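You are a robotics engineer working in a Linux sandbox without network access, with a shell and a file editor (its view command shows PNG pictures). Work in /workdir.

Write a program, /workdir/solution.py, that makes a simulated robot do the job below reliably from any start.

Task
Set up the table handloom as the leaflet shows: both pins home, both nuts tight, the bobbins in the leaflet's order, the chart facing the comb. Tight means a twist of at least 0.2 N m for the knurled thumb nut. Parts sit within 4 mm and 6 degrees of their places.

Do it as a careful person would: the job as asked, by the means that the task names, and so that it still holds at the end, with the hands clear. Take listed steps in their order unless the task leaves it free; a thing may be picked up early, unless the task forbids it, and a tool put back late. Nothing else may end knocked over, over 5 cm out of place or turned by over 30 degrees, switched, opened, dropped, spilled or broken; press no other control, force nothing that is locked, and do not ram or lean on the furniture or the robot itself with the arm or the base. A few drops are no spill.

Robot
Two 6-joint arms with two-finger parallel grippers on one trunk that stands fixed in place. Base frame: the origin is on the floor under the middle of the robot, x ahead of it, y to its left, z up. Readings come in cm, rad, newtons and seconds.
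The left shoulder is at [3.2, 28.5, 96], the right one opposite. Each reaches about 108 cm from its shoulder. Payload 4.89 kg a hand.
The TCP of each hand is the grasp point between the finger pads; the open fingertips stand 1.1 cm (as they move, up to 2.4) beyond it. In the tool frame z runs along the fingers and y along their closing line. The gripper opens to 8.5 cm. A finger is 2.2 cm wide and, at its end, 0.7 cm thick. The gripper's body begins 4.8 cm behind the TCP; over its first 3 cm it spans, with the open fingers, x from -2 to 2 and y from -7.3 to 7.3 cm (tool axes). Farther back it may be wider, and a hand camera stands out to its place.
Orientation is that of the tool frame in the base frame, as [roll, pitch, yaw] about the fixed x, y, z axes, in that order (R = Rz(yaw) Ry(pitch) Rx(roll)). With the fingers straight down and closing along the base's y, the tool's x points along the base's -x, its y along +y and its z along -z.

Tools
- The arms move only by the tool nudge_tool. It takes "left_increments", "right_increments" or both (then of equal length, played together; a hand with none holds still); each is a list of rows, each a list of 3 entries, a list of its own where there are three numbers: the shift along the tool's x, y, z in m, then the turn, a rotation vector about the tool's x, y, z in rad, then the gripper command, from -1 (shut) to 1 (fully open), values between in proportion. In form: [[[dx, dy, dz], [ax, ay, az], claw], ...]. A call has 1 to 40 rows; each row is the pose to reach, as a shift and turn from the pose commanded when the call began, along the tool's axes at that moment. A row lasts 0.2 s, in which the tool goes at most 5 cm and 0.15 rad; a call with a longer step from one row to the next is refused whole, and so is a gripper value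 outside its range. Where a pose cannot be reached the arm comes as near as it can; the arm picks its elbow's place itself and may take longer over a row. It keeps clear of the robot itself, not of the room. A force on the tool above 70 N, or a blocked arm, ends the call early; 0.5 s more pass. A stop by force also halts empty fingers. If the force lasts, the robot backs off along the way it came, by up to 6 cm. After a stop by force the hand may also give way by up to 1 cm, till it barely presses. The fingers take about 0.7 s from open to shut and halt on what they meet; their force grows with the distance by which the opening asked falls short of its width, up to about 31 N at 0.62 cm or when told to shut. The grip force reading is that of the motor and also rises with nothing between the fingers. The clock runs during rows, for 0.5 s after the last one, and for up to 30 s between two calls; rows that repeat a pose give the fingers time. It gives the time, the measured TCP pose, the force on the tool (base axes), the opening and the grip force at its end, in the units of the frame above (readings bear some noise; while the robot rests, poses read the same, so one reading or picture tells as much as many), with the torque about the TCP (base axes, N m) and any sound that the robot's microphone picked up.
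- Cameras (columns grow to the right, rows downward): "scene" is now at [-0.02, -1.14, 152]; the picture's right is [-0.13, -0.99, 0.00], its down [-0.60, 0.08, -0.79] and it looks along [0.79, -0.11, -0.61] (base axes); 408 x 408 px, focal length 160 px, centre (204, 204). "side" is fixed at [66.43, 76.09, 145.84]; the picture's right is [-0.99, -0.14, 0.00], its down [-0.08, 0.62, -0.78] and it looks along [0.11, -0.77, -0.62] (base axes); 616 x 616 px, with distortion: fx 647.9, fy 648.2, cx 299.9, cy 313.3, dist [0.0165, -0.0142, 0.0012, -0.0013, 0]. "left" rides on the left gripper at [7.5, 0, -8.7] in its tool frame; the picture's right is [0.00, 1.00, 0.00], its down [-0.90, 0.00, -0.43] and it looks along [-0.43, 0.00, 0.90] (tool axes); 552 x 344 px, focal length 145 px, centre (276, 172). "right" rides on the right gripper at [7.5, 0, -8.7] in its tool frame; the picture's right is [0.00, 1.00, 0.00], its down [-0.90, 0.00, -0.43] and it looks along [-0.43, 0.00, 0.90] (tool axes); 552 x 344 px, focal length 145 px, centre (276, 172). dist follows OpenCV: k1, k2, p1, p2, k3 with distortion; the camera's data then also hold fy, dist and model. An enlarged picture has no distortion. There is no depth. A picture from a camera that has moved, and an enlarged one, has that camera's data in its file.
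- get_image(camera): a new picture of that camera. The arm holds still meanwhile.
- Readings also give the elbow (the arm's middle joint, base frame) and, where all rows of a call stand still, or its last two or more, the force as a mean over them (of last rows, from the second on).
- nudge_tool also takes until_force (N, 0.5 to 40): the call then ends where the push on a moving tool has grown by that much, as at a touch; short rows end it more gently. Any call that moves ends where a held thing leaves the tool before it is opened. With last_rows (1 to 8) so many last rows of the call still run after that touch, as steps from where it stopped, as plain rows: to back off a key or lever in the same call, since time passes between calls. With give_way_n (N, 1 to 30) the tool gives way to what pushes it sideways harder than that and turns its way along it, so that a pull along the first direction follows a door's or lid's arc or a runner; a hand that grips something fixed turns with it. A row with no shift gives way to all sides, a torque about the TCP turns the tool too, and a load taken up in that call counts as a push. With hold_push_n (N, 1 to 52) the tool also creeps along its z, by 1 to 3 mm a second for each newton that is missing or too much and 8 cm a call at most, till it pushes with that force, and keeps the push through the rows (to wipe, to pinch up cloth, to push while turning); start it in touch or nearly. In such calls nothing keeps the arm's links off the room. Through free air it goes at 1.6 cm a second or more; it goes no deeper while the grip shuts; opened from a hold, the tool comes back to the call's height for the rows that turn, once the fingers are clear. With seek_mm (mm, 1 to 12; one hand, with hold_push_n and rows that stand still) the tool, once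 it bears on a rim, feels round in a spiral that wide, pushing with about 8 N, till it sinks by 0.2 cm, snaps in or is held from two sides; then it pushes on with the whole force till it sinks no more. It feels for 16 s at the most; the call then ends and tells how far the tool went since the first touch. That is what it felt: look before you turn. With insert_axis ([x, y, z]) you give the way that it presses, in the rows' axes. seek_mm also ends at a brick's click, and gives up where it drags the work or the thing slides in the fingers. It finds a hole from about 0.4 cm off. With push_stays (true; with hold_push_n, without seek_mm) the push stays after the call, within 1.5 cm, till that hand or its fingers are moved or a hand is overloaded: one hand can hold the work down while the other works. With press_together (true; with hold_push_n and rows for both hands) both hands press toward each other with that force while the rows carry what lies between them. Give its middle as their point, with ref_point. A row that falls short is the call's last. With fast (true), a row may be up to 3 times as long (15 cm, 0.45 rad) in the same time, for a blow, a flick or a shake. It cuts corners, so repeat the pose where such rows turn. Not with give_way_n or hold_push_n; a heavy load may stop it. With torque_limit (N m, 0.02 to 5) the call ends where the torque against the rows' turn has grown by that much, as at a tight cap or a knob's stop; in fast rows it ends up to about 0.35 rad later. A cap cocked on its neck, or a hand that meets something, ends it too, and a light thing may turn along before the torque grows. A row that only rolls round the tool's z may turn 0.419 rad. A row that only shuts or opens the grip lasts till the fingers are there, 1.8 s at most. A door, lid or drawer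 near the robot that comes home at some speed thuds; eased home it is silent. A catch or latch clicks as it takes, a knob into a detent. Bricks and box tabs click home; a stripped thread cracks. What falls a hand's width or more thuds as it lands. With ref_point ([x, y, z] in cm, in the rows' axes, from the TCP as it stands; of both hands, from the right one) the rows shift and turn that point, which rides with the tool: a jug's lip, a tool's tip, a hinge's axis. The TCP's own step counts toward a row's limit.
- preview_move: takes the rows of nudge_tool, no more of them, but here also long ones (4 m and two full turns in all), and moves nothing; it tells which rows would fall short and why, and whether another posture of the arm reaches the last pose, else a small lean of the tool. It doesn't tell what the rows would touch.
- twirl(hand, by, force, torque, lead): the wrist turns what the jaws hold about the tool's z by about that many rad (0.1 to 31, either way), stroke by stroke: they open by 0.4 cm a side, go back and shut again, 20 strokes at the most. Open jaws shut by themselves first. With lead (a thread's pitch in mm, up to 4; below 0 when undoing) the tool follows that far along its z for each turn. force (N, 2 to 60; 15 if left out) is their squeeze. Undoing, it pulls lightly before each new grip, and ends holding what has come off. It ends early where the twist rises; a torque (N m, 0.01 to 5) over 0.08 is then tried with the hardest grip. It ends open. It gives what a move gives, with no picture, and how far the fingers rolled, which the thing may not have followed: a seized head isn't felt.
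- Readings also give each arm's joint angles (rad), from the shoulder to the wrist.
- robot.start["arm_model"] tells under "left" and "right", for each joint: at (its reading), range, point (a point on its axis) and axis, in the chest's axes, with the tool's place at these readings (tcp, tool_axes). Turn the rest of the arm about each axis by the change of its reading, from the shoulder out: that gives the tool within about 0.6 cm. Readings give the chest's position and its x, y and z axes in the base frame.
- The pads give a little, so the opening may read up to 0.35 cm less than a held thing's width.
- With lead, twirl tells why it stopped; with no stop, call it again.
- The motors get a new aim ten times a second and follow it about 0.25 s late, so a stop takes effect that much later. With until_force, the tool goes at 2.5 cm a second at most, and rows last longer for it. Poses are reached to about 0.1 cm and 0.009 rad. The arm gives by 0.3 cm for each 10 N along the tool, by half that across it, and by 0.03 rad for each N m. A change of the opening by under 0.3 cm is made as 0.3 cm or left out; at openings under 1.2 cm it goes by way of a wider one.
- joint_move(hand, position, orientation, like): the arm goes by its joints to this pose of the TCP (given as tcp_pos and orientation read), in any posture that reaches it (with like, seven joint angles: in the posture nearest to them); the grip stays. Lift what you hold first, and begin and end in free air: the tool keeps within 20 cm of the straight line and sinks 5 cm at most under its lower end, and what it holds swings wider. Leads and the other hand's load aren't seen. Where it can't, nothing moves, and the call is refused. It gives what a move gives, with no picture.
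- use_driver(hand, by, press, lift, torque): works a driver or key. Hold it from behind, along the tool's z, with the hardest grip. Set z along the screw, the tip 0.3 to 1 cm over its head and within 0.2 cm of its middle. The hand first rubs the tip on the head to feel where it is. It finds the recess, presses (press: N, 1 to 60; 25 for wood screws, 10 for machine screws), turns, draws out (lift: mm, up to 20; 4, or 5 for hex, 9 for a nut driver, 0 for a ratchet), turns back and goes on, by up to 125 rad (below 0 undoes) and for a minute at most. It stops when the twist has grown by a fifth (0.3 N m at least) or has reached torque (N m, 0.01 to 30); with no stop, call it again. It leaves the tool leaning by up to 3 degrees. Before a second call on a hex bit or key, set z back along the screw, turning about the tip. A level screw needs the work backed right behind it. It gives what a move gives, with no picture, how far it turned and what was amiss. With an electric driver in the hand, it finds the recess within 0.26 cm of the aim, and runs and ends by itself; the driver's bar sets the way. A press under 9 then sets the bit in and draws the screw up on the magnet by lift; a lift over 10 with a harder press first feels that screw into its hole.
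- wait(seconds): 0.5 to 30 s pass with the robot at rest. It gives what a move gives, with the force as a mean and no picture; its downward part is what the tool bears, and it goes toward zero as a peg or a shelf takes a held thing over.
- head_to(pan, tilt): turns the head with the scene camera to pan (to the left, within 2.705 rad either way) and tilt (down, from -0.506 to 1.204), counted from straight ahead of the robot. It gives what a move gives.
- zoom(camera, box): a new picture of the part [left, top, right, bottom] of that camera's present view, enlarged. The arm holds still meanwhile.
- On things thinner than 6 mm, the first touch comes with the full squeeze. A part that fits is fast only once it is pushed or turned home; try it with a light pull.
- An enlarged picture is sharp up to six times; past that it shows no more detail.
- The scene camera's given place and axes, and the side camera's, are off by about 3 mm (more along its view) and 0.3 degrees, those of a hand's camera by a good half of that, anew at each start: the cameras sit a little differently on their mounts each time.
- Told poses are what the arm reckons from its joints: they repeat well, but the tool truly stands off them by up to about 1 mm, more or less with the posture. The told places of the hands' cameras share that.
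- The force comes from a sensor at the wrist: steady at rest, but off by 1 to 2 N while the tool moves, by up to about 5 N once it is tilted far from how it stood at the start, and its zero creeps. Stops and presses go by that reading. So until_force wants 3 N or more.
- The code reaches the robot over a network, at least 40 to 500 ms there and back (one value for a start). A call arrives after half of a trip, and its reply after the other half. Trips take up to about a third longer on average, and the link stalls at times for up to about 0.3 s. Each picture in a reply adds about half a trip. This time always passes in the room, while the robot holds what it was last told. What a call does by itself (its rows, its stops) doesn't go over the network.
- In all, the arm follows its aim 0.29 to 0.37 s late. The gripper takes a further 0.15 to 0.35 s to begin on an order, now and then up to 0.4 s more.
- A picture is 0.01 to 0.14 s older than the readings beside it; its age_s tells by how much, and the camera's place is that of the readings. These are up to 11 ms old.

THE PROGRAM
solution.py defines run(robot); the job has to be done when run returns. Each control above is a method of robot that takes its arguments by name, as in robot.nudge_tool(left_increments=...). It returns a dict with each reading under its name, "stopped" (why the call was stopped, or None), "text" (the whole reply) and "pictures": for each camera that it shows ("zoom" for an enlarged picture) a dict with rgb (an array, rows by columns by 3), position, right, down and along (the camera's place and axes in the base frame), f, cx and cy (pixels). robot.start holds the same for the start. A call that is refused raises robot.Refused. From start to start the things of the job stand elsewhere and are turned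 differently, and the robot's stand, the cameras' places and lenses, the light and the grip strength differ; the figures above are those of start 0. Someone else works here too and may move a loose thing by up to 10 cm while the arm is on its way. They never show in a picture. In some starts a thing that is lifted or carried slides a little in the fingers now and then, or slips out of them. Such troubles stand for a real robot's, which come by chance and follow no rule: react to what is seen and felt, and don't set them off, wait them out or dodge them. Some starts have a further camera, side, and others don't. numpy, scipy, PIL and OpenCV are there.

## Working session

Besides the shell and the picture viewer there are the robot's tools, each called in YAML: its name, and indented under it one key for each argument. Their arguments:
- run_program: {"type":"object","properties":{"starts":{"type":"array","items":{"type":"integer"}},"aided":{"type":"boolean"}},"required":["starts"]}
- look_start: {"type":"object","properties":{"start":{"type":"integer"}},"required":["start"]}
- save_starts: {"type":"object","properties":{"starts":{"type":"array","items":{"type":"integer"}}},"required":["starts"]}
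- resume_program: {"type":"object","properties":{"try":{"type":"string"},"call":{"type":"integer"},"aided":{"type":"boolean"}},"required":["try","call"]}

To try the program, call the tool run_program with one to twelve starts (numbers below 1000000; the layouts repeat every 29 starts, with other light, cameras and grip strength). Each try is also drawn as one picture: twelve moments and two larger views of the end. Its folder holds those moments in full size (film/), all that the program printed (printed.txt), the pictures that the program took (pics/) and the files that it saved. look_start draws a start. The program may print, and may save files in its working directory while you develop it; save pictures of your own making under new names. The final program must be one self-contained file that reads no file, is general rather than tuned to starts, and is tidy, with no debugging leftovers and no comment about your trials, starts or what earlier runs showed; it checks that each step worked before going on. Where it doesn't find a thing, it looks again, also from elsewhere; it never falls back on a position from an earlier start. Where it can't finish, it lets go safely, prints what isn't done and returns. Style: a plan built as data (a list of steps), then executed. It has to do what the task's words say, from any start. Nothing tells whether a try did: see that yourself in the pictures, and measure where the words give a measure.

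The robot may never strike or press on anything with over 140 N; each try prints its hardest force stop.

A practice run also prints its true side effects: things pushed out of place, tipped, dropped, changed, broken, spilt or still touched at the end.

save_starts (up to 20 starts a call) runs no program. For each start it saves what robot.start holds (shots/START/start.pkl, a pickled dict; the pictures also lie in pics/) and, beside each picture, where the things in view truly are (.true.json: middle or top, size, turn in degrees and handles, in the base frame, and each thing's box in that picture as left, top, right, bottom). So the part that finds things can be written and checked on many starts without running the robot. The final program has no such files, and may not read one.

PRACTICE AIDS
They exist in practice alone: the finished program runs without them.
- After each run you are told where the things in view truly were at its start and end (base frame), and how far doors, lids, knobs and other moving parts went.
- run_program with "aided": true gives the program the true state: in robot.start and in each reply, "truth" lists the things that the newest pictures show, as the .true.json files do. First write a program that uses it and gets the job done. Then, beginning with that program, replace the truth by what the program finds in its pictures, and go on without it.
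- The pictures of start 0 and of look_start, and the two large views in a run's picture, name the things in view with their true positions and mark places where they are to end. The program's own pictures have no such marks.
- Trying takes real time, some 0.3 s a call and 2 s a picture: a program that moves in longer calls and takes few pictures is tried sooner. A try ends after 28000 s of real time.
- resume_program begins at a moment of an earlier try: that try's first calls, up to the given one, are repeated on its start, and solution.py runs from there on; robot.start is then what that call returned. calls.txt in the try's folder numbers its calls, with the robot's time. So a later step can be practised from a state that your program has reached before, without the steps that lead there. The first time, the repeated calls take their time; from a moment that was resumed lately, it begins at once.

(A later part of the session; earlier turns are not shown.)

```bash
cd /workdir; cat src/g_handling.py src/h_seats.py
```

```text
# ---------------------------------------------------------------- taking, regrasping and leaving parts

def resting(bench, part, opening=OPENING):
    return Stop(bench, part, part.pose, part.way_in, opening)


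def holds(arms, grips):
    return list(itertools.product(arms, grips))


def let_go(arm):
    """Opens the fingers and draws the hand back; the part is then taken to stay where it is."""
    part, arm.load = arm.load, None
    if part:
        part.put(part.pose, astray(part.kind))
    arm.set_gap(max(arm.gap, arm.grasp) + OPENING)
    arm.move([arm.pose @ BACK_OFF, stand_off(arm, arm.pose)], pace=1.5)


def close_in(bench, arm, grip, source):
    """Looks at the part from near by, then shuts the fingers on it; gives its pose between them."""
    part, expected = source.part, source.part.pose
    hold = inverse(source.pose) @ source.best(arm, grip)[1] @ grip.pose
    bench.tried.append(expected @ hold)
    bench.travel(arm, stand_off(arm, expected @ hold))
    arm.set_gap(grip.width + source.opening)
    adjust([part], [part], bench.look(arm, [extent(part, 1.5)]), bench.things)
    if part.support < DOUBTFUL or misplacement(part.kind, part.pose, expected) > 1.5:
        raise Trouble(f'the {part.name} is not where it was')
    tool, arm.grasp = part.pose @ hold, grip.width
    arm.move([tool @ BACK_OFF])
    arm.move([tool @ shift(z=grip.press)], pace=0.5, until_force=5)
    if gap_between(arm.pose, tool)[0] > 0.3 + grip.press:
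        arm.move([tool @ BACK_OFF], pace=1.5)
        raise Trouble(f'the fingers met something on the way to the {part.name}')
    miss = to_twist(inverse(arm.pose) @ tool) * (1, 0, 1, 0, 1, 0)
    arm.set_gap(0)
    if abs(arm.gap - grip.width) > 0.35 or arm.gap < 0.4 * grip.width:
        let_go(arm)
        raise Trouble(f'the fingers missed the {part.name}')
    return arm.pose @ from_twist(miss) @ inverse(grip.pose)


def take_over(arm, part, pose):
    part.put(pose, IN_HAND, arm.hand, carry(inverse(pose) @ arm.pose, 1.5 * Z))
    arm.load, arm.grasp = part, arm.gap


def pick(bench, arm, grip, source):
    bench.park(bench.other(arm))
    take_over(arm, source.part, close_in(bench, arm, grip, source))
    arm.move([shift(*offset) @ arm.pose for offset in source.way[::-1]], pace=1.0)
    bench.tried.pop()


def table_area(bench):
    """The half planes that bound the stretch of table on which the base, the trays and the leaflet stand."""
    return ConvexHull(np.vstack([extent(thing, 0)[:, :2] for thing in bench.things if thing.kind in FIXTURES])).equations


def room_for(bench, part, pose, enough):
    others = [(thing.shape, thing.pose) for thing in bench.things if part not in thing.chain()]
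    return bench.room([(part.shape, pose)], others, enough)


def has_room(bench, part, pose, margin):
    """Whether the part would stand well on the table in this pose, and clear of all else."""
    foot = carry(pose, part.shape.skin)[:, :2]
    return (np.c_[foot, np.ones(len(foot))] @ table_area(bench).T).max() < 0.5 and room_for(bench, part, pose, margin) >= margin


def free_spots(bench, part):
    """Stops at which the part can be laid on the table, those near the middle first."""
    places = sorted(itertools.product(range(58, 104, 3), range(-30, 31, 3)), key=lambda at: math.dist(at, (70, 0)))
    poses = ways_to_lie(part.kind, part.kind.rests, range(0, 360, 45), 1.0)
    for (x, y), pose in itertools.product(places, poses):
        if has_room(bench, part, shift(x, y, TABLE_TOP) @ pose, 2.0):
            yield Stop(bench, part, shift(x, y, TABLE_TOP) @ pose)


def take_up(bench, part, goal=None):
    """Picks the part up, if any grip gets at it: best so that it can go on to the goal, or else be stood on the table.

    Gives the hold if that serves at the goal."""
    sources = [resting(bench, part, opening) for opening in (OPENING, SNUG)]
    onwards = [[goal]] * bool(goal) + [list(itertools.islice(free_spots(bench, part), 1)), []]
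    for onward, source in itertools.product(onwards, sources):
        if hold := best_hold(holds(bench.arms, part.kind.grips), [source] + onward):
            pick(bench, *hold, source)
            return hold if goal in onward else None
    return None


def slide(bench, part, pose):
    """Draws a part along the table to a pose near by; tells whether a hand could get at it to do so."""
    source = Stop(bench, part, part.pose, ())
    if hold := best_hold(holds(bench.arms, part.kind.tugs), [source, Stop(bench, part, pose, ())]):
        arm = hold[0]
        bench.park(bench.other(arm))
        close_in(bench, *hold, source)
        arm.move([pose @ inverse(part.pose) @ arm.pose], pace=0.5, until_force=15)
        part.put(pose, STANDING if part.kind is BASE else ON_TABLE)
        let_go(arm)
        adjust([part], [part], bench.look(arm, [extent(part, 0.5)]), bench.things, COARSE)
        if part.support < SURE:
            raise Trouble(f'the {part.name} did not follow')
    return bool(hold)


def work_free(bench, part):
    """Slides a part away from what it lies against, to where the fingers get at it."""
    poses = [shift(*carry(spin, reach * X)) @ part.pose for reach in (2.5, 4) for spin in spins(Z, 30)]
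    least = room_for(bench, part, part.pose, 0) - 0.1
    for pose in sorted(poses if part.kind.tugs else [], key=lambda pose: -room_for(bench, part, shift(z=1) @ pose, 2)):
        if (all(room_for(bench, part, blend(part.pose, pose, share), 0) > least for share in (0.3, 0.6, 1))
                and best_hold(holds(bench.arms, part.kind.grips), [Stop(bench, part, pose)])):
            return slide(bench, part, pose)
    return False


def lay_down(bench, arm, goal=None):
    """Lays the held part on the table, if there is a spot for it from which it can be taken to the goal."""
    part = arm.load
    spots = (spot for spot in itertools.islice(free_spots(bench, part), 150) if spot.best(arm, arm.grip)[0] < math.inf)
    spot = next((spot for spot in itertools.islice(spots, 12) if not goal or best_hold(holds(bench.arms, part.kind.grips), [goal, spot])), None)
    if spot:
        pose = spot.best(arm, arm.grip)[1]
        tool = pose @ arm.grip.pose
        bench.park(bench.other(arm))
        bench.travel(arm, shift(z=3) @ tool)
        arm.move([shift(z=-0.15) @ tool], pace=0.5, until_force=4)
        let_go(arm)
        part.put(pose, astray(part.kind))
        part.way_in = spot.way
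    return spot


def hand_over(bench, giver, goal):
    """Passes the held part to the other hand, if that can take it in a grip that serves at the goal."""
    part, taker = giver.load, bench.other(giver)
    for lean, yaw, roll in itertools.product((60, 90, 30), (-60, -90), (0, 90, -90, 180)):
        tool = shift(64, 0, TABLE_TOP + 26) @ tool_axes(yaw * giver.side, lean) @ turn(Z, roll)
        if giver.posture(tool) and giver.posture(stand_off(giver, tool)) and bench.route(giver, tool, 1.8):
            offer = Stop(bench, part, tool @ part.local, (), blockers=giver.limbs(tool) + giver.limbs(tool, giver.gap + OPENING))
            if hold := best_hold(holds([taker], part.kind.grips), [goal, offer]):
                bench.travel(giver, tool)
                pose = close_in(bench, *hold, offer)
                giver.load = None
                take_over(taker, part, pose)
                let_go(giver)
                return hold
    return None


def make_room(bench, part):
    """Lays aside the nearest loose part that hems this one in."""
    def distance(other):
        return bench.room([(part.shape, part.pose)], [(other.shape, other.pose)], 5)

    neighbours = [other for kind in (BOBBIN, NUT, PIN, BEAM, ROD, RAIL) for other in bench.spare(kind) if other is not part]
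    for other in sorted((other for other in neighbours if distance(other) < 5), key=distance):
        take_up(bench, other)
        if arm := bench.holder(other):
            return lay_down(bench, arm)
    return None


def free_hands(bench, keep=None):
    for arm in bench.arms:
        if arm.load not in (None, keep) and not lay_down(bench, arm):
            raise Trouble(f'there is no room to lay the {arm.load.name} down')


def fetch(bench, part, goal):
    """Gets the part into a hand that can take it to the goal; gives that hand and the pose that the part will have."""
    free_hands(bench, part)
    for _ in range(12):
        if not (arm := bench.holder(part)):
            hold = take_up(bench, part, goal)
            if not (bench.holder(part) or work_free(bench, part) or make_room(bench, part)):
                raise Trouble(f'no grip gets at the {part.name}')
        elif goal.best(arm, arm.grip)[0] < math.inf:
            hold = (arm, arm.grip)
        elif not (hold := None if lay_down(bench, arm, goal) else hand_over(bench, arm, goal)) and arm.load:
            lay_down(bench, arm)
        if hold:
            return hold[0], goal.best(*hold)[1]
    raise Trouble(f'no grip takes the {part.name} to its seat')


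# ---------------------------------------------------------------- putting parts into their seats
# A seat is set by marks on the parts that bear it; its way lists the offsets by which the part comes in.

Seat = namedtuple('Seat', 'name kind marks way peg', defaults=[None])
SIDES = {'left': -POST_X, 'right': POST_X}
IN_PLACE = 0.3
THREAD_HEIGHT, THREAD_LEAD, STROKE, TIGHT = 0.63, 1.0, 1.8, 0.3


def seat_pose(bench, seat):
    """Where the part belongs, by the places of the parts that bear it."""
    marks = np.array([carry(bench.loom[host].pose, point) for host, point in seat.marks])
    axes = rigid(axes=bench.base.pose[:3, :3])
    if len(marks) > 1:
        axes = swing(axes[:3, 0], marks[1] - marks[0]) @ axes
    return shift(*marks.mean(0)) @ axes


def seat_stop(bench, seat, part):
    way = carry(rigid(axes=bench.base.pose[:3, :3]), seat.way)
    return Stop(bench, part, seat_pose(bench, seat), way, screwed=seat.kind is NUT)


def sight_seat(bench, arm, seat, part, regions):
    """Fits the part and the parts that bear it to new pictures from both hands and the head; gives the views."""
    free = list(dict.fromkeys([bench.base, part] + [bench.loom[host] for host, _ in seat.marks]))
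    watched = bench.watch(arm, np.vstack(regions + [extent(part, 1), extent(bench.base, 0)]))
    views = bench.look(arm, regions) + watched
    adjust(free + [view.mount for view in watched], list(dict.fromkeys(free + list(bench.loom.values()))), views, bench.things)
    if bench.base.support < DOUBTFUL:
        raise Trouble('the base is not where it was')
    return views


def find_in_hand(bench, arm, views):
    """Fits the held part anew after it has slid or tipped between the fingers."""
    part, found = arm.load, []
    before, pinch = part.pose, arm.pose @ shift(z=1.5)
    for x, z, tip in itertools.product((-0.8, 0, 0.8), (0, 0.7, 1.4), (-12, -6, 0, 6, 12) if part.shape.reach > 3 else [0]):
        part.put(pinch @ shift(x, 0, z) @ turn(Y, tip) @ inverse(pinch) @ before, SLID, arm.hand, part.pivot)
        adjust([part], [part], views, bench.things, (0.4, 0.2, 0.08, 0.04))
        found.append((part.support, part.pose))
    support, pose = max(found, key=lambda pair: pair[0])
    take_over(arm, part, pose)
    return support


def line_up(bench, arm, seat, twin, doubt):
    """Brings the held part over its seat and gives the tool pose in which it is home."""
    part = arm.load

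    def home():
        return seat_pose(bench, seat) @ twin @ inverse(part.local)

    hover = shift(*seat_stop(bench, seat, part).way[0])
    bench.travel(arm, hover @ home())
    for _ in range(4):
        marks = [carry(bench.loom[host].pose, point) for host, point in seat.marks]
        views = sight_seat(bench, arm, seat, part, [around([mark, carry(hover, mark)], 2.5) for mark in marks])
        if (doubt or part.support < 0.55) and find_in_hand(bench, arm, views) < DOUBTFUL:
            break
        doubt = False
        distance, angle = gap_between(arm.pose, hover @ home())
        if distance < 0.35 and angle < 1.5:
            return home()
        arm.move([shift(z=0.5) @ hover @ home(), hover @ home()], pace=1.0)
    raise Trouble(f'the {seat.name} could not be lined up')


def insert(bench, arm, seat, twin):
    """Feels the held part into its seat and eases off; where it meets something, draws it back and lines it up again."""
    slack, beyond = (THREAD_HEIGHT + 0.2, 0) if seat.kind is NUT else (0.3, 0.3 if seat.kind is PIN else 0.12)
    for attempt, force in enumerate((5, 5, 8) if seat.kind is NUT else (9, 12, 15)):
        home = line_up(bench, arm, seat, twin, attempt > 0)
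        way = seat_stop(bench, seat, arm.load).way
        outward = unit(way[-1])
        arm.move([shift(*offset) @ home for offset in [*way[1:], -beyond * outward]], pace=0.5, until_force=force)
        short = (arm.pose[:3, 3] - home[:3, 3]) @ outward
        if short < slack:
            if seat.kind in (COMB, CHART):
                arm.move([shift(z=0.15) @ arm.pose])
            return
        arm.move([shift(*offset) @ home for offset in way[::-1] if offset @ outward > short - 0.1] or [arm.pose], pace=1.0)
    raise Trouble(f'the {seat.name} does not go in')


def offset_from_seat(bench, seat, part, views):
    """Fits a part that has been let go, from where it was left and from where it may have dropped or leant."""
    home, found = seat_pose(bench, seat), []
    leans = (-5, 5) if seat.kind in (COMB, CHART) else ()
    for pose in [part.pose, home] + [home @ turn(X, lean) for lean in leans]:
        part.put(pose, astray(part.kind))
        adjust([part], [part], views, bench.things, (0.15, 0.1, 0.06, 0.04))
        found.append((part.support, part.pose))
    part.support, pose = max(found, key=lambda pair: pair[0])
    part.put(pose, astray(part.kind))
    return carry(inverse(home), part.middle) - part.shape.middle


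def check_seated(bench, arm, seat, part, rise=0.0):
    """Looks whether the part lies in its seat, or at most by rise above it, and if so counts it to the loom."""
    views = sight_seat(bench, arm, seat, part, [extent(part, 2)])
    offset = offset_from_seat(bench, seat, part, views)
    height = np.clip(offset[2], 0, rise)
    if part.support < DOUBTFUL or np.linalg.norm(offset - height * Z) > IN_PLACE:
        bench.loom.pop(seat.name, None)
        raise Trouble(f'the {seat.name} is not in its seat')
    part.put(seat_pose(bench, seat) @ shift(z=height), ON_LOOM, bench.base, np.zeros(3))
    adjust([part], [part], views, bench.things, (0.15, 0.08, 0.04))
    bench.loom[seat.name] = part


def part_for(bench, seat):
    """Of the parts that suit the seat: one in a hand, else the nearest that needs no second grip, else the nearest."""
    def is_handy(part):
        return bench.holder(part) or best_hold(holds(bench.arms, part.kind.grips), [seat_stop(bench, seat, part), resting(bench, part)])

    parts = bench.spare(seat.kind) if seat.peg is None else bobbin_for(bench, seat.peg)
    if not parts:
        raise Trouble(f'the {seat.name} is nowhere to be seen')
    parts.sort(key=lambda part: 0 if bench.holder(part) else np.linalg.norm(part.middle - seat_pose(bench, seat)[:3, 3]))
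    return next(filter(is_handy, parts), parts[0]) if len(parts) > 1 else parts[0]


def install(seat, bench):
    part = part_for(bench, seat)
    goal = seat_stop(bench, seat, part)
    arm, pose = fetch(bench, part, goal)
    bench.park(bench.other(arm))
    insert(bench, arm, seat, inverse(goal.pose) @ pose)
    if seat.kind is NUT:
        part.put(part.pose, LEVEL)
        arm.load = None
        arm.twirl(1.0, TIGHT, THREAD_LEAD)
        arm.move([arm.pose @ BACK_OFF], pace=1.5)
    else:
        let_go(arm)
    part.way_in = goal.way
    check_seated(bench, arm, seat, part, THREAD_HEIGHT * (seat.kind is NUT))


def tighten(seat, bench):
    """Screws a nut down in short strokes that keep the fingers off the pegs, till it twice holds against the twist."""
    free_hands(bench)
    nut = bench.loom[seat.name]
    stop = seat_stop(bench, seat, nut)
    if not (hold := best_hold(holds(bench.arms, NUT.grips), [stop])):
        raise Trouble(f'no hand gets at the {seat.name}')
    (arm, grip), stalls = hold, 0
    twin = inverse(stop.pose) @ stop.best(*hold)[1]
    bench.park(bench.other(arm))
    bench.travel(arm, shift(z=THREAD_HEIGHT) @ stop.pose @ twin @ grip.pose @ BACK_OFF)
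    arm.set_gap(grip.width + 1.2)
    sight_seat(bench, arm, seat, nut, [extent(nut, 2)])
    home = seat_pose(bench, seat) @ twin @ grip.pose
    height = (inverse(seat_pose(bench, seat)) @ nut.pose)[2, 3]
    arm.move([shift(z=height) @ home], pace=0.5, until_force=5)
    for _ in range(40):
        arm.move([shift(z=max(height, 0.1)) @ home @ turn(Z, -SWEEP)])
        rolled = arm.twirl(STROKE, TIGHT, THREAD_LEAD)
        height -= rolled * THREAD_LEAD / (20 * math.pi)
        stalls = stalls + 1 if 'twist' in (arm.stopped or '') else 0
        if stalls >= 2 and rolled < 0.2:
            break
    arm.move([home @ BACK_OFF], pace=1.5)
    if stalls < 2:
        raise Trouble(f'the {seat.name} does not tighten')
    check_seated(bench, arm, seat, nut, THREAD_HEIGHT)
    if (inverse(seat_pose(bench, seat)) @ nut.pose)[2, 3] > IN_PLACE:
        raise Trouble(f'the {seat.name} sticks above the head rail')
    bench.achieved.add(f'{seat.name} tight')


def studs_in_reach(bench, pose):
    """Whether a plumb hand will get at both nuts with the base in this pose."""
    def reaches(arm, x):
        nut = pose @ shift(x, 0, PLATE_TOP + POST_LENGTH + RAIL_THICKNESS + THREAD_HEIGHT)
        posture = arm.posture(nut @ NUT.grips[0].pose @ BACK_OFF)
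        return posture and posture.elbow > 0.36

    return all(any(reaches(arm, x) for arm in bench.arms) for x in SIDES.values())


def draw_base_near(bench):
    """Slides the base by the least that brings both nuts within reach."""
    free_hands(bench)
    base = bench.base
    moves = sorted(itertools.product(np.arange(0, -12, -0.5), np.arange(-3, 3.1, 0.5), range(-12, 13, 3)),
                   key=lambda move: math.hypot(move[0], move[1], 0.3 * move[2]))
    for x, y, yaw in moves:
        pose = shift(x, y) @ base.pose @ turn(Z, yaw)
        if (studs_in_reach(bench, shift(x=1.0) @ pose)
                and all(has_room(bench, base, blend(base.pose, pose, share), 0.7 * share) for share in (1, 0.5))
                and slide(bench, base, pose)):
            return
    raise Trouble('the base cannot be brought within reach')
```

```bash
cd /workdir; cat src/i_plan.py; cat dev/full.py dev/debug.py dev/upto.py dev/d3.py dev/dry.py dev/h1.py dev/v.py dev/L dev/sub.py dev/build.py
```

```text
# ---------------------------------------------------------------- the plan

def on_uprights(y, z):
    return [(f'{side} upright', (0, y, z)) for side in SIDES]


def from_above(depth):
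    return [(0, 0, depth + 1.6), (0, 0, depth + 0.3)]


def over_hook(side):
    return [(0, 2.2 * side, 3.0), (0, 0.6 * side, 2.2), (0, 0.25 * side, 1.7), (0, 0.05 * side, 0.6)]


FRAME = [
    *(Seat(f'{side} upright', UPRIGHT, [('base', (x, 0, PLATE_TOP))], from_above(SOCKET_TOP - PLATE_TOP))
      for side, x in SIDES.items()),
    *(Seat(f'{side} pin', PIN, [('base', (x, -SOCKET_FACE, PIN_Z))], [(0, -PIN_SHANK - 1.2, 0), (0, -PIN_SHANK - 0.3, 0)])
      for side, x in SIDES.items()),
    Seat('comb', COMB, [('base', (0, COMB_Y, PLATE_TOP))], from_above(SLOT_TOP - PLATE_TOP)),
    Seat('chart', CHART, [('base', (0, CHART_Y, PLATE_TOP))], from_above(SLOT_TOP - PLATE_TOP)),
    Seat('lower beam', BEAM, on_uprights(-HOOK_Y, HOOK_SEATS[0] + 0.5),
         [(0, -2.8, 4.2), (0, -2.0, 3.0), (0, -0.8, 2.2), (0, -0.25, 1.8), (0, -0.05, 0.6)]),
    Seat('front rod', ROD, on_uprights(-HOOK_Y, HOOK_SEATS[1] + 0.5),
         [(0, -2.6, 2.6), (0, -0.8, 2.1), (0, -0.25, 1.7), (0, -0.05, 0.6)]),
    Seat('back rod', ROD, on_uprights(HOOK_Y, HOOK_SEATS[1] + 0.5), over_hook(1)),
    Seat('upper beam', BEAM, on_uprights(-HOOK_Y, HOOK_SEATS[2] + 0.5), over_hook(-1)),
    Seat('head rail', RAIL, on_uprights(0, POST_LENGTH), from_above(STUD_LENGTH)),
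]
NUTS = [Seat(f'{side} nut', NUT, [(f'{side} upright', (0, 0, POST_LENGTH + RAIL_THICKNESS))], [(0, 0, 2.6), (0, 0, 1.4)])
        for side in SIDES]
BOBBINS = [Seat(f'bobbin {peg + 1}', BOBBIN, [('head rail', (x, 0, RAIL_THICKNESS))], from_above(PEG_LENGTH), peg)
           for peg, x in enumerate(PEG_XS)][::-1]


def inspect(bench):
    """With the hands clear, looks whether every part is still in its seat."""
    for arm in bench.arms:
        bench.park(arm)
    region, parts = np.vstack([extent(part, 1) for part in bench.loom.values()]), list(bench.loom.values())
    cameras = [arm.camera for arm in bench.arms] + [bench.head]
    views = [View(camera.picture(region), Body(camera.mount.pose, HAND_CAMERA), bench.limbs()) for camera in cameras]
    adjust(parts + [view.mount for view in views], parts, views, bench.things)
    if bench.base.support < DOUBTFUL:
        raise Trouble('the base is not where it was')
    for seat in FRAME + NUTS + BOBBINS:
        part = bench.loom[seat.name]
        if part.shown > 0.5 and part.support < 0.5 * DOUBTFUL:
            bench.lose(part)
            bench.achieved.discard(f'{seat.name} tight')
            raise Trouble(f'the {seat.name} has left its seat')
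        if seat.kind in (COMB, CHART):
            if np.linalg.norm(offset_from_seat(bench, seat, part, views)) > IN_PLACE + 0.05:
                del bench.loom[seat.name]
                raise Trouble(f'the {seat.name} has tipped in its slot')
            part.put(part.pose, ON_LOOM, bench.base, np.zeros(3))
    bench.achieved.add('inspected')


Step = namedtuple('Step', 'name act is_done')


def achieving(name, act, mark):
    return Step(name, act, lambda bench: mark in bench.achieved)


def installing(seat):
    return Step(f'put the {seat.name} in place', functools.partial(install, seat), lambda bench: seat.name in bench.loom)


def tightening(seat):
    return achieving(f'tighten the {seat.name}', functools.partial(tighten, seat), f'{seat.name} tight')


def is_near_enough(bench):
    return 'base' in bench.loom and ('right nut tight' in bench.achieved or studs_in_reach(bench, bench.base.pose))


PLAN = [
    achieving('calibrate the cameras', calibrate, 'calibrated'),
    achieving('find the parts and read the leaflet', take_stock, 'surveyed'),
    Step('stand the base within reach', draw_base_near, is_near_enough),
    *map(installing, FRAME),
    *(step(seat) for seat in NUTS for step in (installing, tightening)),
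    *map(installing, BOBBINS),
    achieving('inspect the loom', inspect, 'inspected'),
]
PATIENCE = 6


def undone(bench):
    return [step for step in PLAN if not step.is_done(bench)]


def give_up(bench):
    """Lays down what the hands hold and takes them clear."""
    for arm in bench.arms:
        try:
            if arm.has_dropped:
                arm.load = None
            if arm.load:
                lay_down(bench, arm)
            bench.travel(arm, shift(62, 30 * arm.side, TABLE_TOP + 34) @ tool_axes())
        except Exception as trouble:
            print(f'clearing the {arm.name} hand: {trouble}')


def run(robot):
    """Does the first step of the plan that is not done, again and again; after a trouble it takes stock anew."""
    bench, setbacks = Bench(robot), Counter()
    while (steps := undone(bench)) and setbacks[steps[0].name] < PATIENCE:
        try:
            steps[0].act(bench)
        except Exception as trouble:
            print(f'{steps[0].name}: {trouble}')
            setbacks[steps[0].name] += 1
            bench.achieved.discard('surveyed')
    if steps:
        give_up(bench)
        print('not done:', '; '.join(step.name for step in steps if step is not PLAN[1] or len(bench.loom) < 2))
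    else:
        print('the loom is set up')

import sys
LOG=open('log.txt','w',buffering=1); _print=print; RESUME=None; SKIP=()
def print(*a,**k):
    k.pop('flush',None); _print(*a,file=LOG,**k)
    if a and str(a[0]).startswith('not done'): a=(a[0],a[1][:40])
    if sys._getframe(1).f_code.co_name in('run','give_up') or str(a[0] if a else '').startswith('!'): _print(*a,**k)
NOW=[0]
_read=Arm.read
def _rd(self,reply): NOW[0]=reply.get('time_s',NOW[0]); return _read(self,reply)
Arm.read=_rd
_twirl=Arm.twirl
def _tw(self,*a):
    r=_twirl(self,*a); print(f'  t{NOW[0]} twirl {r:.2f} {show(self.pose)} gap{self.gap} {self.stopped or ""}'); return r
Arm.twirl=_tw
_bi2=Bench.__init__
def _bi3(self,robot):
    _bi2(self,robot)
    if RESUME: restore(self,RESUME)
Bench.__init__=_bi3
_lose=Bench.lose
def _ls(self,t): print(f'! lost {t.name} {t.support:.2f}/{t.shown:.1f} at {t.middle}'); _lose(self,t)
Bench.lose=_ls
def _tell(name):
    f=globals()[name]
    def g(*a,**k):
        print(f' > {name} t{NOW[0]}',*[x.name for x in a if isinstance(x,(Arm,Body,Seat))]); return f(*a,**k)
    globals()[name]=g
for _n in('slide','make_room','lay_down','hand_over','find_in_hand','close_in','line_up','check_seated'): _tell(_n)
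LASTV=[0]; _ov=overview
def overview(*a): LASTV[0]=_ov(*a); return LASTV[0]
def _quiet(name):
    f=globals()[name]
    def g(bench,*a):
        q=QUIET[0]; QUIET[0]=1; part=a[1] if name=='offset_from_seat' else a[0].load; p=part.pose.copy()
        try: r=f(bench,*a)
        finally: QUIET[0]=q
        print(f'  {name} {np.round(r,2)} support {part.support:.2f} moved {part.middle-carry(p,part.shape.middle)} {gap_between(p,part.pose)[1]:.1f}deg'); return r
    globals()[name]=g
_quiet('offset_from_seat'); _quiet('find_in_hand')
_mis=misplacement
def misplacement(kind,pose,goal):
    r=_mis(kind,pose,goal)
    if sys._getframe(1).f_code.co_name=='check_seated': print(f'  misplaced {r:.2f}')
    return r
def _wrap(step):
    def act(bench):
        n=bench.robot.n; print(f'== {step.name} call {n} t{NOW[0]} cpu{time.process_time():.0f}')
        pickle.dump(snapshot(bench),open(f'state_{n}.pkl','wb')); QUIET[0]=step is _PLAN[1]
        try: step.act(bench)
        except Trouble: _print(f'[call {n}-{bench.robot.n} t{NOW[0]:.0f}]',end=' '); raise
        except Exception: traceback.print_exc(file=sys.stdout); traceback.print_exc(file=LOG); raise
        finally:
            if step is _PLAN[0] or QUIET[0]: print('  mounts',*[show(a.camera.mount.pose) for a in bench.arms])
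            if QUIET[0]:
                print('  stock',' '.join(f'{t.name[:4]}{t.support:.2f}/{t.shown:.1f}' for t in bench.things),'missing',missing(bench))
                cv2.imwrite(f'stock_{n}.jpg',np.vstack([np.pad(i,((0,2),(0,max(0,1700-i.shape[1])),(0,0)))[:,:1700] for i in [overlay(v,[s for t in bench.things for s in [Sighting(v,t,bench.things)] if len(s.points) and not s.match(0.08)]) for v in LASTV[0]]])[...,::-1],[cv2.IMWRITE_JPEG_QUALITY,85])
    return step._replace(act=act,is_done=lambda b:step.is_done(b) or any(s in step.name for s in SKIP))
_PLAN=PLAN; PLAN=[_wrap(s) for s in PLAN]
_run=run
def run(robot):
    robot=Counted(robot); _run(robot); pickle.dump(snapshot(BENCH[0]),open(f'state_{robot.n}.pkl','wb')); print(f'end call {robot.n} t{NOW[0]} cpu{time.process_time():.0f}')


# ==== DEV ONLY
import os, pickle, time, traceback
np.set_printoptions(precision=2, suppress=True, linewidth=200)
def show(T): return f'{np.round(T[:3,3],2)}{np.round(Rotation.from_matrix(T[:3,:3]).as_euler("xyz",degrees=True),1)}'
_count = [0]
def overlay(view, sightings, up=1.0):
    im = cv2.resize(np.clip(view.tone**2-6,0,255), None, fx=up, fy=up, interpolation=cv2.INTER_CUBIC); im = (255*(np.clip(im,0,255)/255.)**0.7).astype(np.uint8)
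    for s in sightings:
        if s.view is view:
            for p, n, w in zip(view.project(carry(s.thing.pose, s.points)), s.normals, s.misses()[1]):
                q = (p+0.5)*up-0.5; t = n[::-1]*(1,-1)*1.2
                cv2.line(im, tuple(((q-t)*16).astype(int)), tuple(((q+t)*16).astype(int)), (0,255,0) if w > .4 else (255,0,255), 1, cv2.LINE_AA, 4)
    return im
_adjust = adjust
QUIET = [0]
def adjust(free, seen, views, others, *a, **k):
    before = [b.pose.copy() for b in free]
    r = _adjust(free, seen, views, others, *a, **k)
    if QUIET[0]: return r
    _count[0] += 1
    print(f'  fit{_count[0]}', '; '.join(f'{b.name or "cam"} {b.support:.2f}/{b.shown:.1f} d{carry(b.pose,b.pivot)-carry(p,b.pivot)}{np.degrees(to_twist(b.pose@inverse(p))[3:]).round(1)}' for b, p in zip(free, before) if b.name))
    if not os.environ.get('NOPIC'):
        ims = [overlay(v, r) for v in views[:6]]; h = max(i.shape[0] for i in ims)
        cv2.imwrite(f'fit{_count[0]:03d}.jpg', np.hstack([np.pad(i, ((0,h-i.shape[0]),(0,3),(0,0))) for i in ims])[..., ::-1], [cv2.IMWRITE_JPEG_QUALITY, 85])
    return r
_move = Arm.move
def _logged(self, waypoints, *a, **k):
    r = _move(self, waypoints, *a, **k); T = waypoints[-1]
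    if 'slip' in r['text'] or 'left the' in r['text']: print('  TEXT', r['text'][-300:])
    if k.get('until_force') or k.get('hold_push_n') or k.get('torque_limit') or self.stopped or VERBOSE:
        print(f'  t{r["time_s"]} {self.name} -> {show(T)} err{self.pose[:3,3]-T[:3,3]} F{r[self.name+"_contact_force"]} gap{self.gap} {self.stopped or ""}')
    return r
Arm.move = _logged
VERBOSE = False
class Counted:
    def __init__(self, robot):
        self.robot, self.start, self.n = robot, dict(robot.start), 0
        if 'left' not in (self.start.get('pictures') or {}) or 'scene' not in self.start['pictures']:
            self.start['pictures'] = {c: robot.get_image(camera=c)['pictures'][c] for c in ('left', 'right', 'scene')}; self.n = 3
    def __getattr__(self, name):
        f = getattr(self.robot, name)
        if name == 'Refused': return f
        def call(**k):
            self.n += 1; r = f(**k)
            for line in r.get('text', '').split('\n'):
                if 'sound' in line.lower() or 'heard' in line.lower(): print('  SOUND', line[:200])
            return r
        return call
def why(bench, arm, tool):
    names = ['room'] + [t.name for t in bench.things if t is not arm.load] + ['ohand', 'owrist', 'ofore']
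    load = [(arm.load.shape, tool @ arm.load.local)] if arm.load else []
    out = []
    for mn, m in zip(['hand', 'wrist', 'fore', 'load'], arm.limbs(tool) + load):
        for n, o in zip(names, bench.obstacles(arm.load) + bench.other(arm).limbs()):
            r = Bench.room([m], [o], 1.8)
            if r < 1.8: out.append(f'{mn}/{n} {r:.2f}')
    p = arm.posture(tool)
    print('   at', show(tool), np.array(p[:4]) if p else None, out)
_route = Bench.route
def _r(self, arm, target, m):
    r = _route(self, arm, target, m)
    if r is None: why(self, arm, arm.pose); why(self, arm, target)
    elif VERBOSE: print('  route', [p[:3,3].round() for p in r])
    return r
Bench.route = _r
BENCH = [None]; PICS = [0]
_binit = Bench.__init__
def _bi(self, robot): _binit(self, robot); BENCH[0] = self
Bench.__init__ = _bi
_vinit = View.__init__
def _vi(self, picture, *a):
    _vinit(self, picture, *a); self.key = (np.round(picture['position'], 2).tolist(), round(float(picture['f']), 1), round(float(picture['cx']), 1), round(float(picture['cy']), 1))
View.__init__ = _vi
KINDS = {k.name: k for k in globals().copy().values() if isinstance(k, Kind)}
def dump_body(bench, t):
    ref = lambda a: None if a is None else next((arm.name for arm in bench.arms if arm.hand is a), None) or bench.things.index(a)
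    return dict(name=t.name, kind=t.kind and t.kind.name, local=t.local, prior=t.prior, anchor=ref(t.anchor), spread=t.spread, pivot=t.pivot,
                extra={k: v for k, v in vars(t).items() if k not in ('name', 'kind', 'local', 'prior', 'anchor', 'spread', 'pivot', 'shape')})
def snapshot(bench):
    return dict(head=bench.head.mount.pose, things=[dump_body(bench, t) for t in bench.things], loom={k: bench.things.index(t) for k, t in bench.loom.items()},
                arms=[dict(pose=a.pose, gap=a.gap, claw=a.claw, grasp=a.grasp, mount=a.camera.mount.pose, load=a.load and bench.things.index(a.load)) for a in bench.arms],
                extra={k: v for k, v in vars(bench).items() if k in ('wanted', 'achieved')})
def other_shape(name):
    return KINDS[name].shape
def restore(bench, s, poses=False):
    bench.things = [Body(np.eye(4), ASTRAY, KINDS[d['kind']].shape if d['kind'] else other_shape(d['name']), d['name'], KINDS.get(d['kind'])) for d in s['things']]
    for t, d in zip(bench.things, s['things']):
        t.local, t.prior, t.spread, t.pivot = d['local'], d['prior'], d['spread'], d['pivot']; vars(t).update(d['extra'])
        a = d['anchor']; t.anchor = None if a is None else bench.arms[a == 'right'].hand if isinstance(a, str) else bench.things[a]
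    bench.loom = {k: bench.things[i] for k, i in s['loom'].items()}; vars(bench).update(s['extra'])
    bench.head.mount.put(s.get('head', bench.head.mount.pose), HEAD_CAMERA)
    for a, d in zip(bench.arms, s['arms']):
        a.claw = d['claw']; a.grasp = d.get('grasp', 0); a.camera.mount.put(d['mount'], CALIBRATED, pivot=carry(inverse(LENS), Z)); a.load = None if d['load'] is None else bench.things[d['load']]
        if poses: a.hand.local, a.gap = d['pose'], d['gap']
_adjust2 = adjust
def adjust(free, seen, views, others, *a, **k):
    bench = BENCH[0]
    if not QUIET[0] and bench and all(t in bench.things for t in seen) and not os.environ.get('NOPIC'):
        s = snapshot(bench); s.update(free=[bench.things.index(t) for t in free if t in bench.things], seen=[bench.things.index(t) for t in seen],
            views=[(v.key, v.mount.pose, v.mount in free) for v in views])
        pickle.dump(s, open(f'fit{_count[0]+1:03d}.pkl', 'wb'))
    return _adjust2(free, seen, views, others, *a, **k)

def upto(name): del PLAN[next(i for i,s in enumerate(PLAN) if name in s.name)+1:]
# dry run from a saved state: d3.py run call
__name__='x'
exec(open('/workdir/dev/d2.py').read())
_pick=pick
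def pick(bench,arm,grip,source):
    print(f'  pick {source.part.name} {arm.name} w{grip.width} cost{grip.cost:.1f} open{source.opening} {show(source.best(arm,grip)[1]@grip.pose)}',flush=True); _pick(bench,arm,grip,source)
def load_state(run,call):
    f=Fake(int(run.split('start')[1])%29); bench=Bench(f); restore(bench,pickle.load(open(f'/workdir/runs/{run}/state_{call}.pkl','rb')),poses=True)
    f.width=lambda h:bench.arms[h=='right'].grasp
    for a in bench.arms: f.r[a.name+'_tcp_pos']=a.pose[:3,3]; f.r[a.name+'_orientation']=Rotation.from_matrix(a.pose[:3,:3]).as_euler('xyz'); f.r[a.name+'_finger_gap']=a.gap
    bench.achieved.add('surveyed'); return bench
def steps(bench,n=1):
    for step in undone(bench)[:n]:
        t=time.process_time()
        try: step.act(bench); print('\n ok',step.name,round(time.process_time()-t))
        except Trouble as e: print('\n TROUBLE',step.name,e,round(time.process_time()-t)); return False
    return True
if len(sys.argv)>2 and 'start' in sys.argv[1]: steps(load_state(sys.argv[1],int(sys.argv[2])),int(sys.argv[3]) if len(sys.argv)>3 else 1)
exec(open('/workdir/dev/base.py').read())
from fake import Fake
import warnings; warnings.simplefilter('ignore')
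os.chdir('/tmp'); LAY=layouts()
class V: mount=None
Bench.look=Bench.watch=lambda *a,**k:[V]
def adjust(free,seen,*a,**k):
    for t in seen: t.support=0.8; t.shown=1
def offset_from_seat(bench,seat,part,views): part.support=.8; return np.zeros(3)
Camera.picture=lambda *a:None
View=lambda *a:V
Arm.move=_move
def seed(bench,s):
    items=LAY[s]; B,L=frames(items); R=B@shift(31.9,0,0)@turn(Z,2)
    def add(kind,pose): bench.things.append(Body(pose,ON_TABLE,kind.shape,kind.name,kind)); return bench.things[-1]
    bench.loom['base']=add(BASE,B); add(HOLDER,L); add(RACK,R); add(LEAFLET,B@shift(-12,19,0)@turn(Z,-8))
    for x in(4.5,-8.5): add(UPRIGHT,L@shift(x,16.23,.6))
    for x in(8.5,-5): add(PIN,L@shift(x,-6.3,1.4)@turn(Z,90))
    add(COMB,L@shift(7.5,7.73,.6)); add(CHART,L@shift(-6.03,7.73,.6))
    for x in(-2.03,10.5): add(NUT,L@shift(x,13.74,.6))
    bench.wanted=np.random.rand(6,3)
    for x,c in zip((-11,-6.6,-2.2,2.2,6.6,11),(1,3,5,0,2,4)): add(BOBBIN,L@shift(x,0,.6)).colour=bench.wanted[c]
    for kind,name,xs in((RAIL,'rail',[-10]),(BEAM,'beam',[-5,0]),(ROD,'rod',[4.5,8.5])):
        got=[i for i in items if name in i[0]]
        for i in got: add(kind,shift(*i[1])@turn(Z,i[2])@turn(X,i[3] if kind is RAIL else 0)@shift(*-kind.shape.middle))
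        for x in xs[::-1]+[13,17,21]:
            p=R@shift(x,0,1.6-kind.shape.low[2])@turn(Z,90)
            if len(bench.all(kind))<len(xs) and bench.room([(kind.shape,p)],[(t.shape,t.pose) for t in bench.things[4:]],1)>=1: add(kind,p)
    bench.achieved|={'calibrated'}
for name in('lay_down','hand_over','draw_base_near'):
    def wrap(f,name=name):
        def g(*a,**k):
            b=a[0].base.pose.copy(); r=f(*a,**k); print(' ',name,a[1].name if len(a)>1 else show(inverse(b)@a[0].base.pose),bool(r),end=';'); return r
        return g
    globals()[name]=wrap(globals()[name])
PLAN[2]=PLAN[2]._replace(act=draw_base_near)
def dry(s):
    f=Fake(s); bench=Bench(f); seed(bench,s); f.width=lambda h:bench.arms[h=='right'].grasp
    for a in bench.arms: a.hand.local=shift(78,27*a.side,110)@tool_axes(0,10); f.r[a.name+'_tcp_pos']=a.pose[:3,3]; f.r[a.name+'_orientation']=Rotation.from_matrix(a.pose[:3,:3]).as_euler('xyz')
    bench.achieved.add('surveyed'); t0=time.process_time(); print('==',s,end=' ')
    for step in PLAN:
        if not step.is_done(bench):
            t=time.process_time()
            try: step.act(bench)
            except Trouble as e: print('TROUBLE',step.name,e); break
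            if time.process_time()-t>8: print(' slow',step.name,round(time.process_time()-t),end=';')
    print(' robot',f.r['time_s'],'cpu',round(time.process_time()-t0),flush=True)
    return bench
if __name__=='__main__':
    for s in sys.argv[1:]: dry(int(s))
exec(open('/workdir/dev/v.py').read())
os.environ['NOPIC']='1'; QUIET[0]=1
SEATS={s.name:s for s in FRAME+NUTS+BOBBINS}
def checks(run):
    L=open(f'/workdir/runs/{run}/log.txt').read().split('\n'); out=[]
    for i,l in enumerate(L):
        if l.startswith(' > check_seated'):
            name=next(n for n in SEATS if re.search(r't[\d.]+ (left|right) '+n+' ',l)); out.append((name,int(re.match(r'\s*fit(\d+)',L[i+1])[1]),False))
        if l.startswith('== inspect'): k=int(re.match(r'\s*fit(\d+)',L[i+1])[1]); out+=[('chart',k,True),('comb',k,True)]
    return out
def refit(run,k):
    bench,views,free,seen=load_fit(run,k); shared={}
    _adjust(free+[v.mount for v in views if v.free],seen,views,bench.things); return bench,views,free
def trial(bench,part,pose,spread,views):
    part.put(pose,spread,bench.base,np.zeros(3) if spread is ON_LOOM else None); _adjust([part],[part],views,bench.things,(0.15,0.1,0.06,0.04)); return part.support
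if __name__=='__main__':
  for run in sys.argv[2:]:
    for name,k,insp in checks(run):
        if not re.search(sys.argv[1],name): continue
        bench,views,free=refit(run,k); seat=SEATS[name]; part=bench.loom[name] if insp else free[1]; home=seat_pose(bench,seat); p0=part.pose.copy()
        out=unit(carry(rigid(axes=bench.base.pose[:3,:3]),seat.way[-1]))
        r=[trial(bench,part,shift(*s*out)@home,ON_LOOM,views) for s in(0,.4,.8)]
        le=[trial(bench,part,home@turn(X,a),ON_LOOM,views) for a in(-5,5)] if seat.kind in(COMB,CHART) else []
        lo=trial(bench,part,p0,astray(part.kind),views)
        print(run[4:],name,'insp' if insp else '',k,np.array(r),np.array(le),f'loose {lo:.2f}',carry(inverse(home),part.middle)-part.shape.middle,flush=True)
exec(open('/workdir/dev/base.py').read())
from fake import Fake
from PIL import Image
def pics_of(run):
    out=[]
    for j in sorted(glob.glob(f'/workdir/runs/{run}/pics/*.json')):
        if j.endswith('true.json'): continue
        d=json.load(open(j)); d['file']=j[:-4]+'png'; out.append(d)
    return out
_P={}
def load_fit(run,k):
    """bench and views as they were just before fit k"""
    s=pickle.load(open(f'/workdir/runs/{run}/fit{k:03d}.pkl','rb')); st=int(run.split('start')[1])
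    f=Fake(st%29); bench=Bench(f); restore(bench,s,poses=True)
    if run not in _P: _P[run]=pics_of(run)
    views=[]
    for key,mount,free in s['views']:
        d=next(d for d in _P[run] if np.allclose(d['position'],key[0],atol=.011) and abs(d['f']-key[1])<.11 and abs(d['cx']-key[2])<.11 and abs(d['cy']-key[3])<.11 and (st:=1) and int(os.path.basename(d['file'])[:3])>=s.get('pic',0))
        cands=[e for e in _P[run] if all(np.allclose(e[q],d[q],atol=.011) for q in('position','f','cx','cy'))]
        t=os.path.getmtime(f'/workdir/runs/{run}/fit{k:03d}.pkl'); d=cands[0] if len(cands)==1 else min(cands,key=lambda e:abs(os.path.getmtime(e['file'])-t))
        views.append(View(dict(d,rgb=np.float32(Image.open(d['file']).convert('RGB'))),Body(mount,HAND_CAMERA),bench.limbs())); views[-1].free=free
    return bench,views,[bench.things[i] for i in s['free']],[bench.things[i] for i in s['seen']]
def rect(view,pose,xr,zr,s=36,y=0):
    xs=np.arange(xr[0],xr[1],1/s); zs=np.arange(zr[1],zr[0],-1/s); G=np.stack(np.broadcast_arrays(xs[None],y,zs[:,None]),-1)
    im=view.sample(view.project(carry(pose,G.reshape(-1,3))).reshape(len(zs),len(xs),2))**2-6; im=(255*(np.clip(im,0,255)/255)**.7).astype(np.uint8)
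    for x in range(math.ceil(xr[0]),math.ceil(xr[1])): cv2.line(im,(round((x-xr[0])*s),0),(round((x-xr[0])*s),8),(0,255,255))
    for z in range(math.ceil(zr[0]),math.ceil(zr[1])): cv2.line(im,(0,round((zr[1]-z)*s)),(8,round((zr[1]-z)*s)),(0,255,255))
    return im
#!/bin/bash
# L run from-pattern lines [width]
grep -v "  stock\|  mounts" /workdir/runs/$1/log.txt | awk -v pat="$2" '$0~pat{p=1} p' | grep -v "twirl 1.80" | head -${3:-30} | cut -c1-${4:-200}
def sub(path, old, new, count=1):
    path='/workdir/'+path; s=open(path).read(); assert old in s, (path, old); open(path,'w').write(s.replace(old,new,count))
# build.py [extra files...] [-r state.pkl]
import sys,glob,base64
args=sys.argv[1:]; tail=''
if '-r' in args:
    i=args.index('-r'); tail=f"\nimport base64\nRESUME=pickle.loads(base64.b64decode({base64.b64encode(open(args[i+1],'rb').read())!r}))\n"; del args[i:i+2]
open('/workdir/solution.py','w').write(''.join(open(f).read() for f in sorted(glob.glob('/workdir/src/*.py'))+args)+tail)
```

```bash
cd /workdir; ls runs | tail -30; for s in 205 211 212 213; do echo "--- $s"; cat runs/021_start$s/printed.txt | cut -c1-200 | head -30; done
```

```text
015_start116
015_start117
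015_start118
015_start119
016_start0
016_start20
016_start26
016_start7
017_start0
017_start16
017_start20
017_start7
018_start0
019_start0
019_start20
019_start3
019_start7
020_start20
021_start204
021_start205
021_start207
021_start208
021_start209
021_start211
021_start212
021_start213
021_start214
021_start215
021_start216
021_start223
--- 205
[call 62-69 t132] put the right upright in place: the upright slipped out of the fingers
! lost upright 0.66/2.0 at [90.99 36.19 88.71]
[call 113-113 t217] put the right upright in place: the right upright is nowhere to be seen
[call 157-157 t346] put the right upright in place: the right upright is nowhere to be seen
[call 201-201 t475] put the right upright in place: the right upright is nowhere to be seen
[call 245-245 t604] put the right upright in place: the right upright is nowhere to be seen
[call 289-289 t733] put the right upright in place: the right upright is nowhere to be seen
not done: put the right upright in place; put the 
end call 335 t906.0 cpu683
--- 211
[call 110-122 t206] put the chart in place: the chart slipped out of the fingers
! lost chart 0.49/5.8 at [85.02  8.42 82.24]
[call 138-138 t214] put the chart in place: no grip gets at the chart
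[call 152-152 t214] put the chart in place: no grip gets at the chart
[call 166-166 t214] put the chart in place: no grip gets at the chart
[call 180-180 t214] put the chart in place: no grip gets at the chart
[call 194-194 t214] put the chart in place: no grip gets at the chart
not done: put the chart in place; put the lower be
end call 210 t247.8 cpu53
--- 212
[call 25-29 t39] stand the base within reach: the base is not where it was
! lost base 0.16/7.1 at [83.06 -7.9  76.81]
[call 103-164 t313] put the right pin in place: no grip takes the pin to its seat
[call 183-247 t502] put the right pin in place: no grip takes the pin to its seat
[call 265-327 t687] put the right pin in place: no grip takes the pin to its seat
[call 345-408 t868] put the right pin in place: no grip takes the pin to its seat
[call 426-489 t1051] put the right pin in place: no grip takes the pin to its seat
[call 507-570 t1245] put the right pin in place: no grip takes the pin to its seat
not done: put the right pin in place; put the comb
end call 590 t1260.8 cpu455
--- 213
[call 488-492 t1352] inspect the loom: the chart has tipped in its slot
[call 508-508 t1359] put the chart in place: no grip gets at the chart
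[call 522-529 t1385] put the chart in place: the fingers met something on the way to the chart
[call 529-530 t1388] find the parts and read the leaflet: the right hand has no clear way
[call 530-530 t1388] find the parts and read the leaflet: the right hand has no clear way
[call 530-530 t1388] find the parts and read the leaflet: the right hand has no clear way
[call 530-530 t1388] find the parts and read the leaflet: the right hand has no clear way
[call 530-530 t1388] find the parts and read the leaflet: the right hand has no clear way
[call 530-530 t1388] find the parts and read the leaflet: the right hand has no clear way
clearing the right hand: the right hand has no clear way
not done: put the chart in place; inspect the loom
end call 531 t1399.5 cpu117
```

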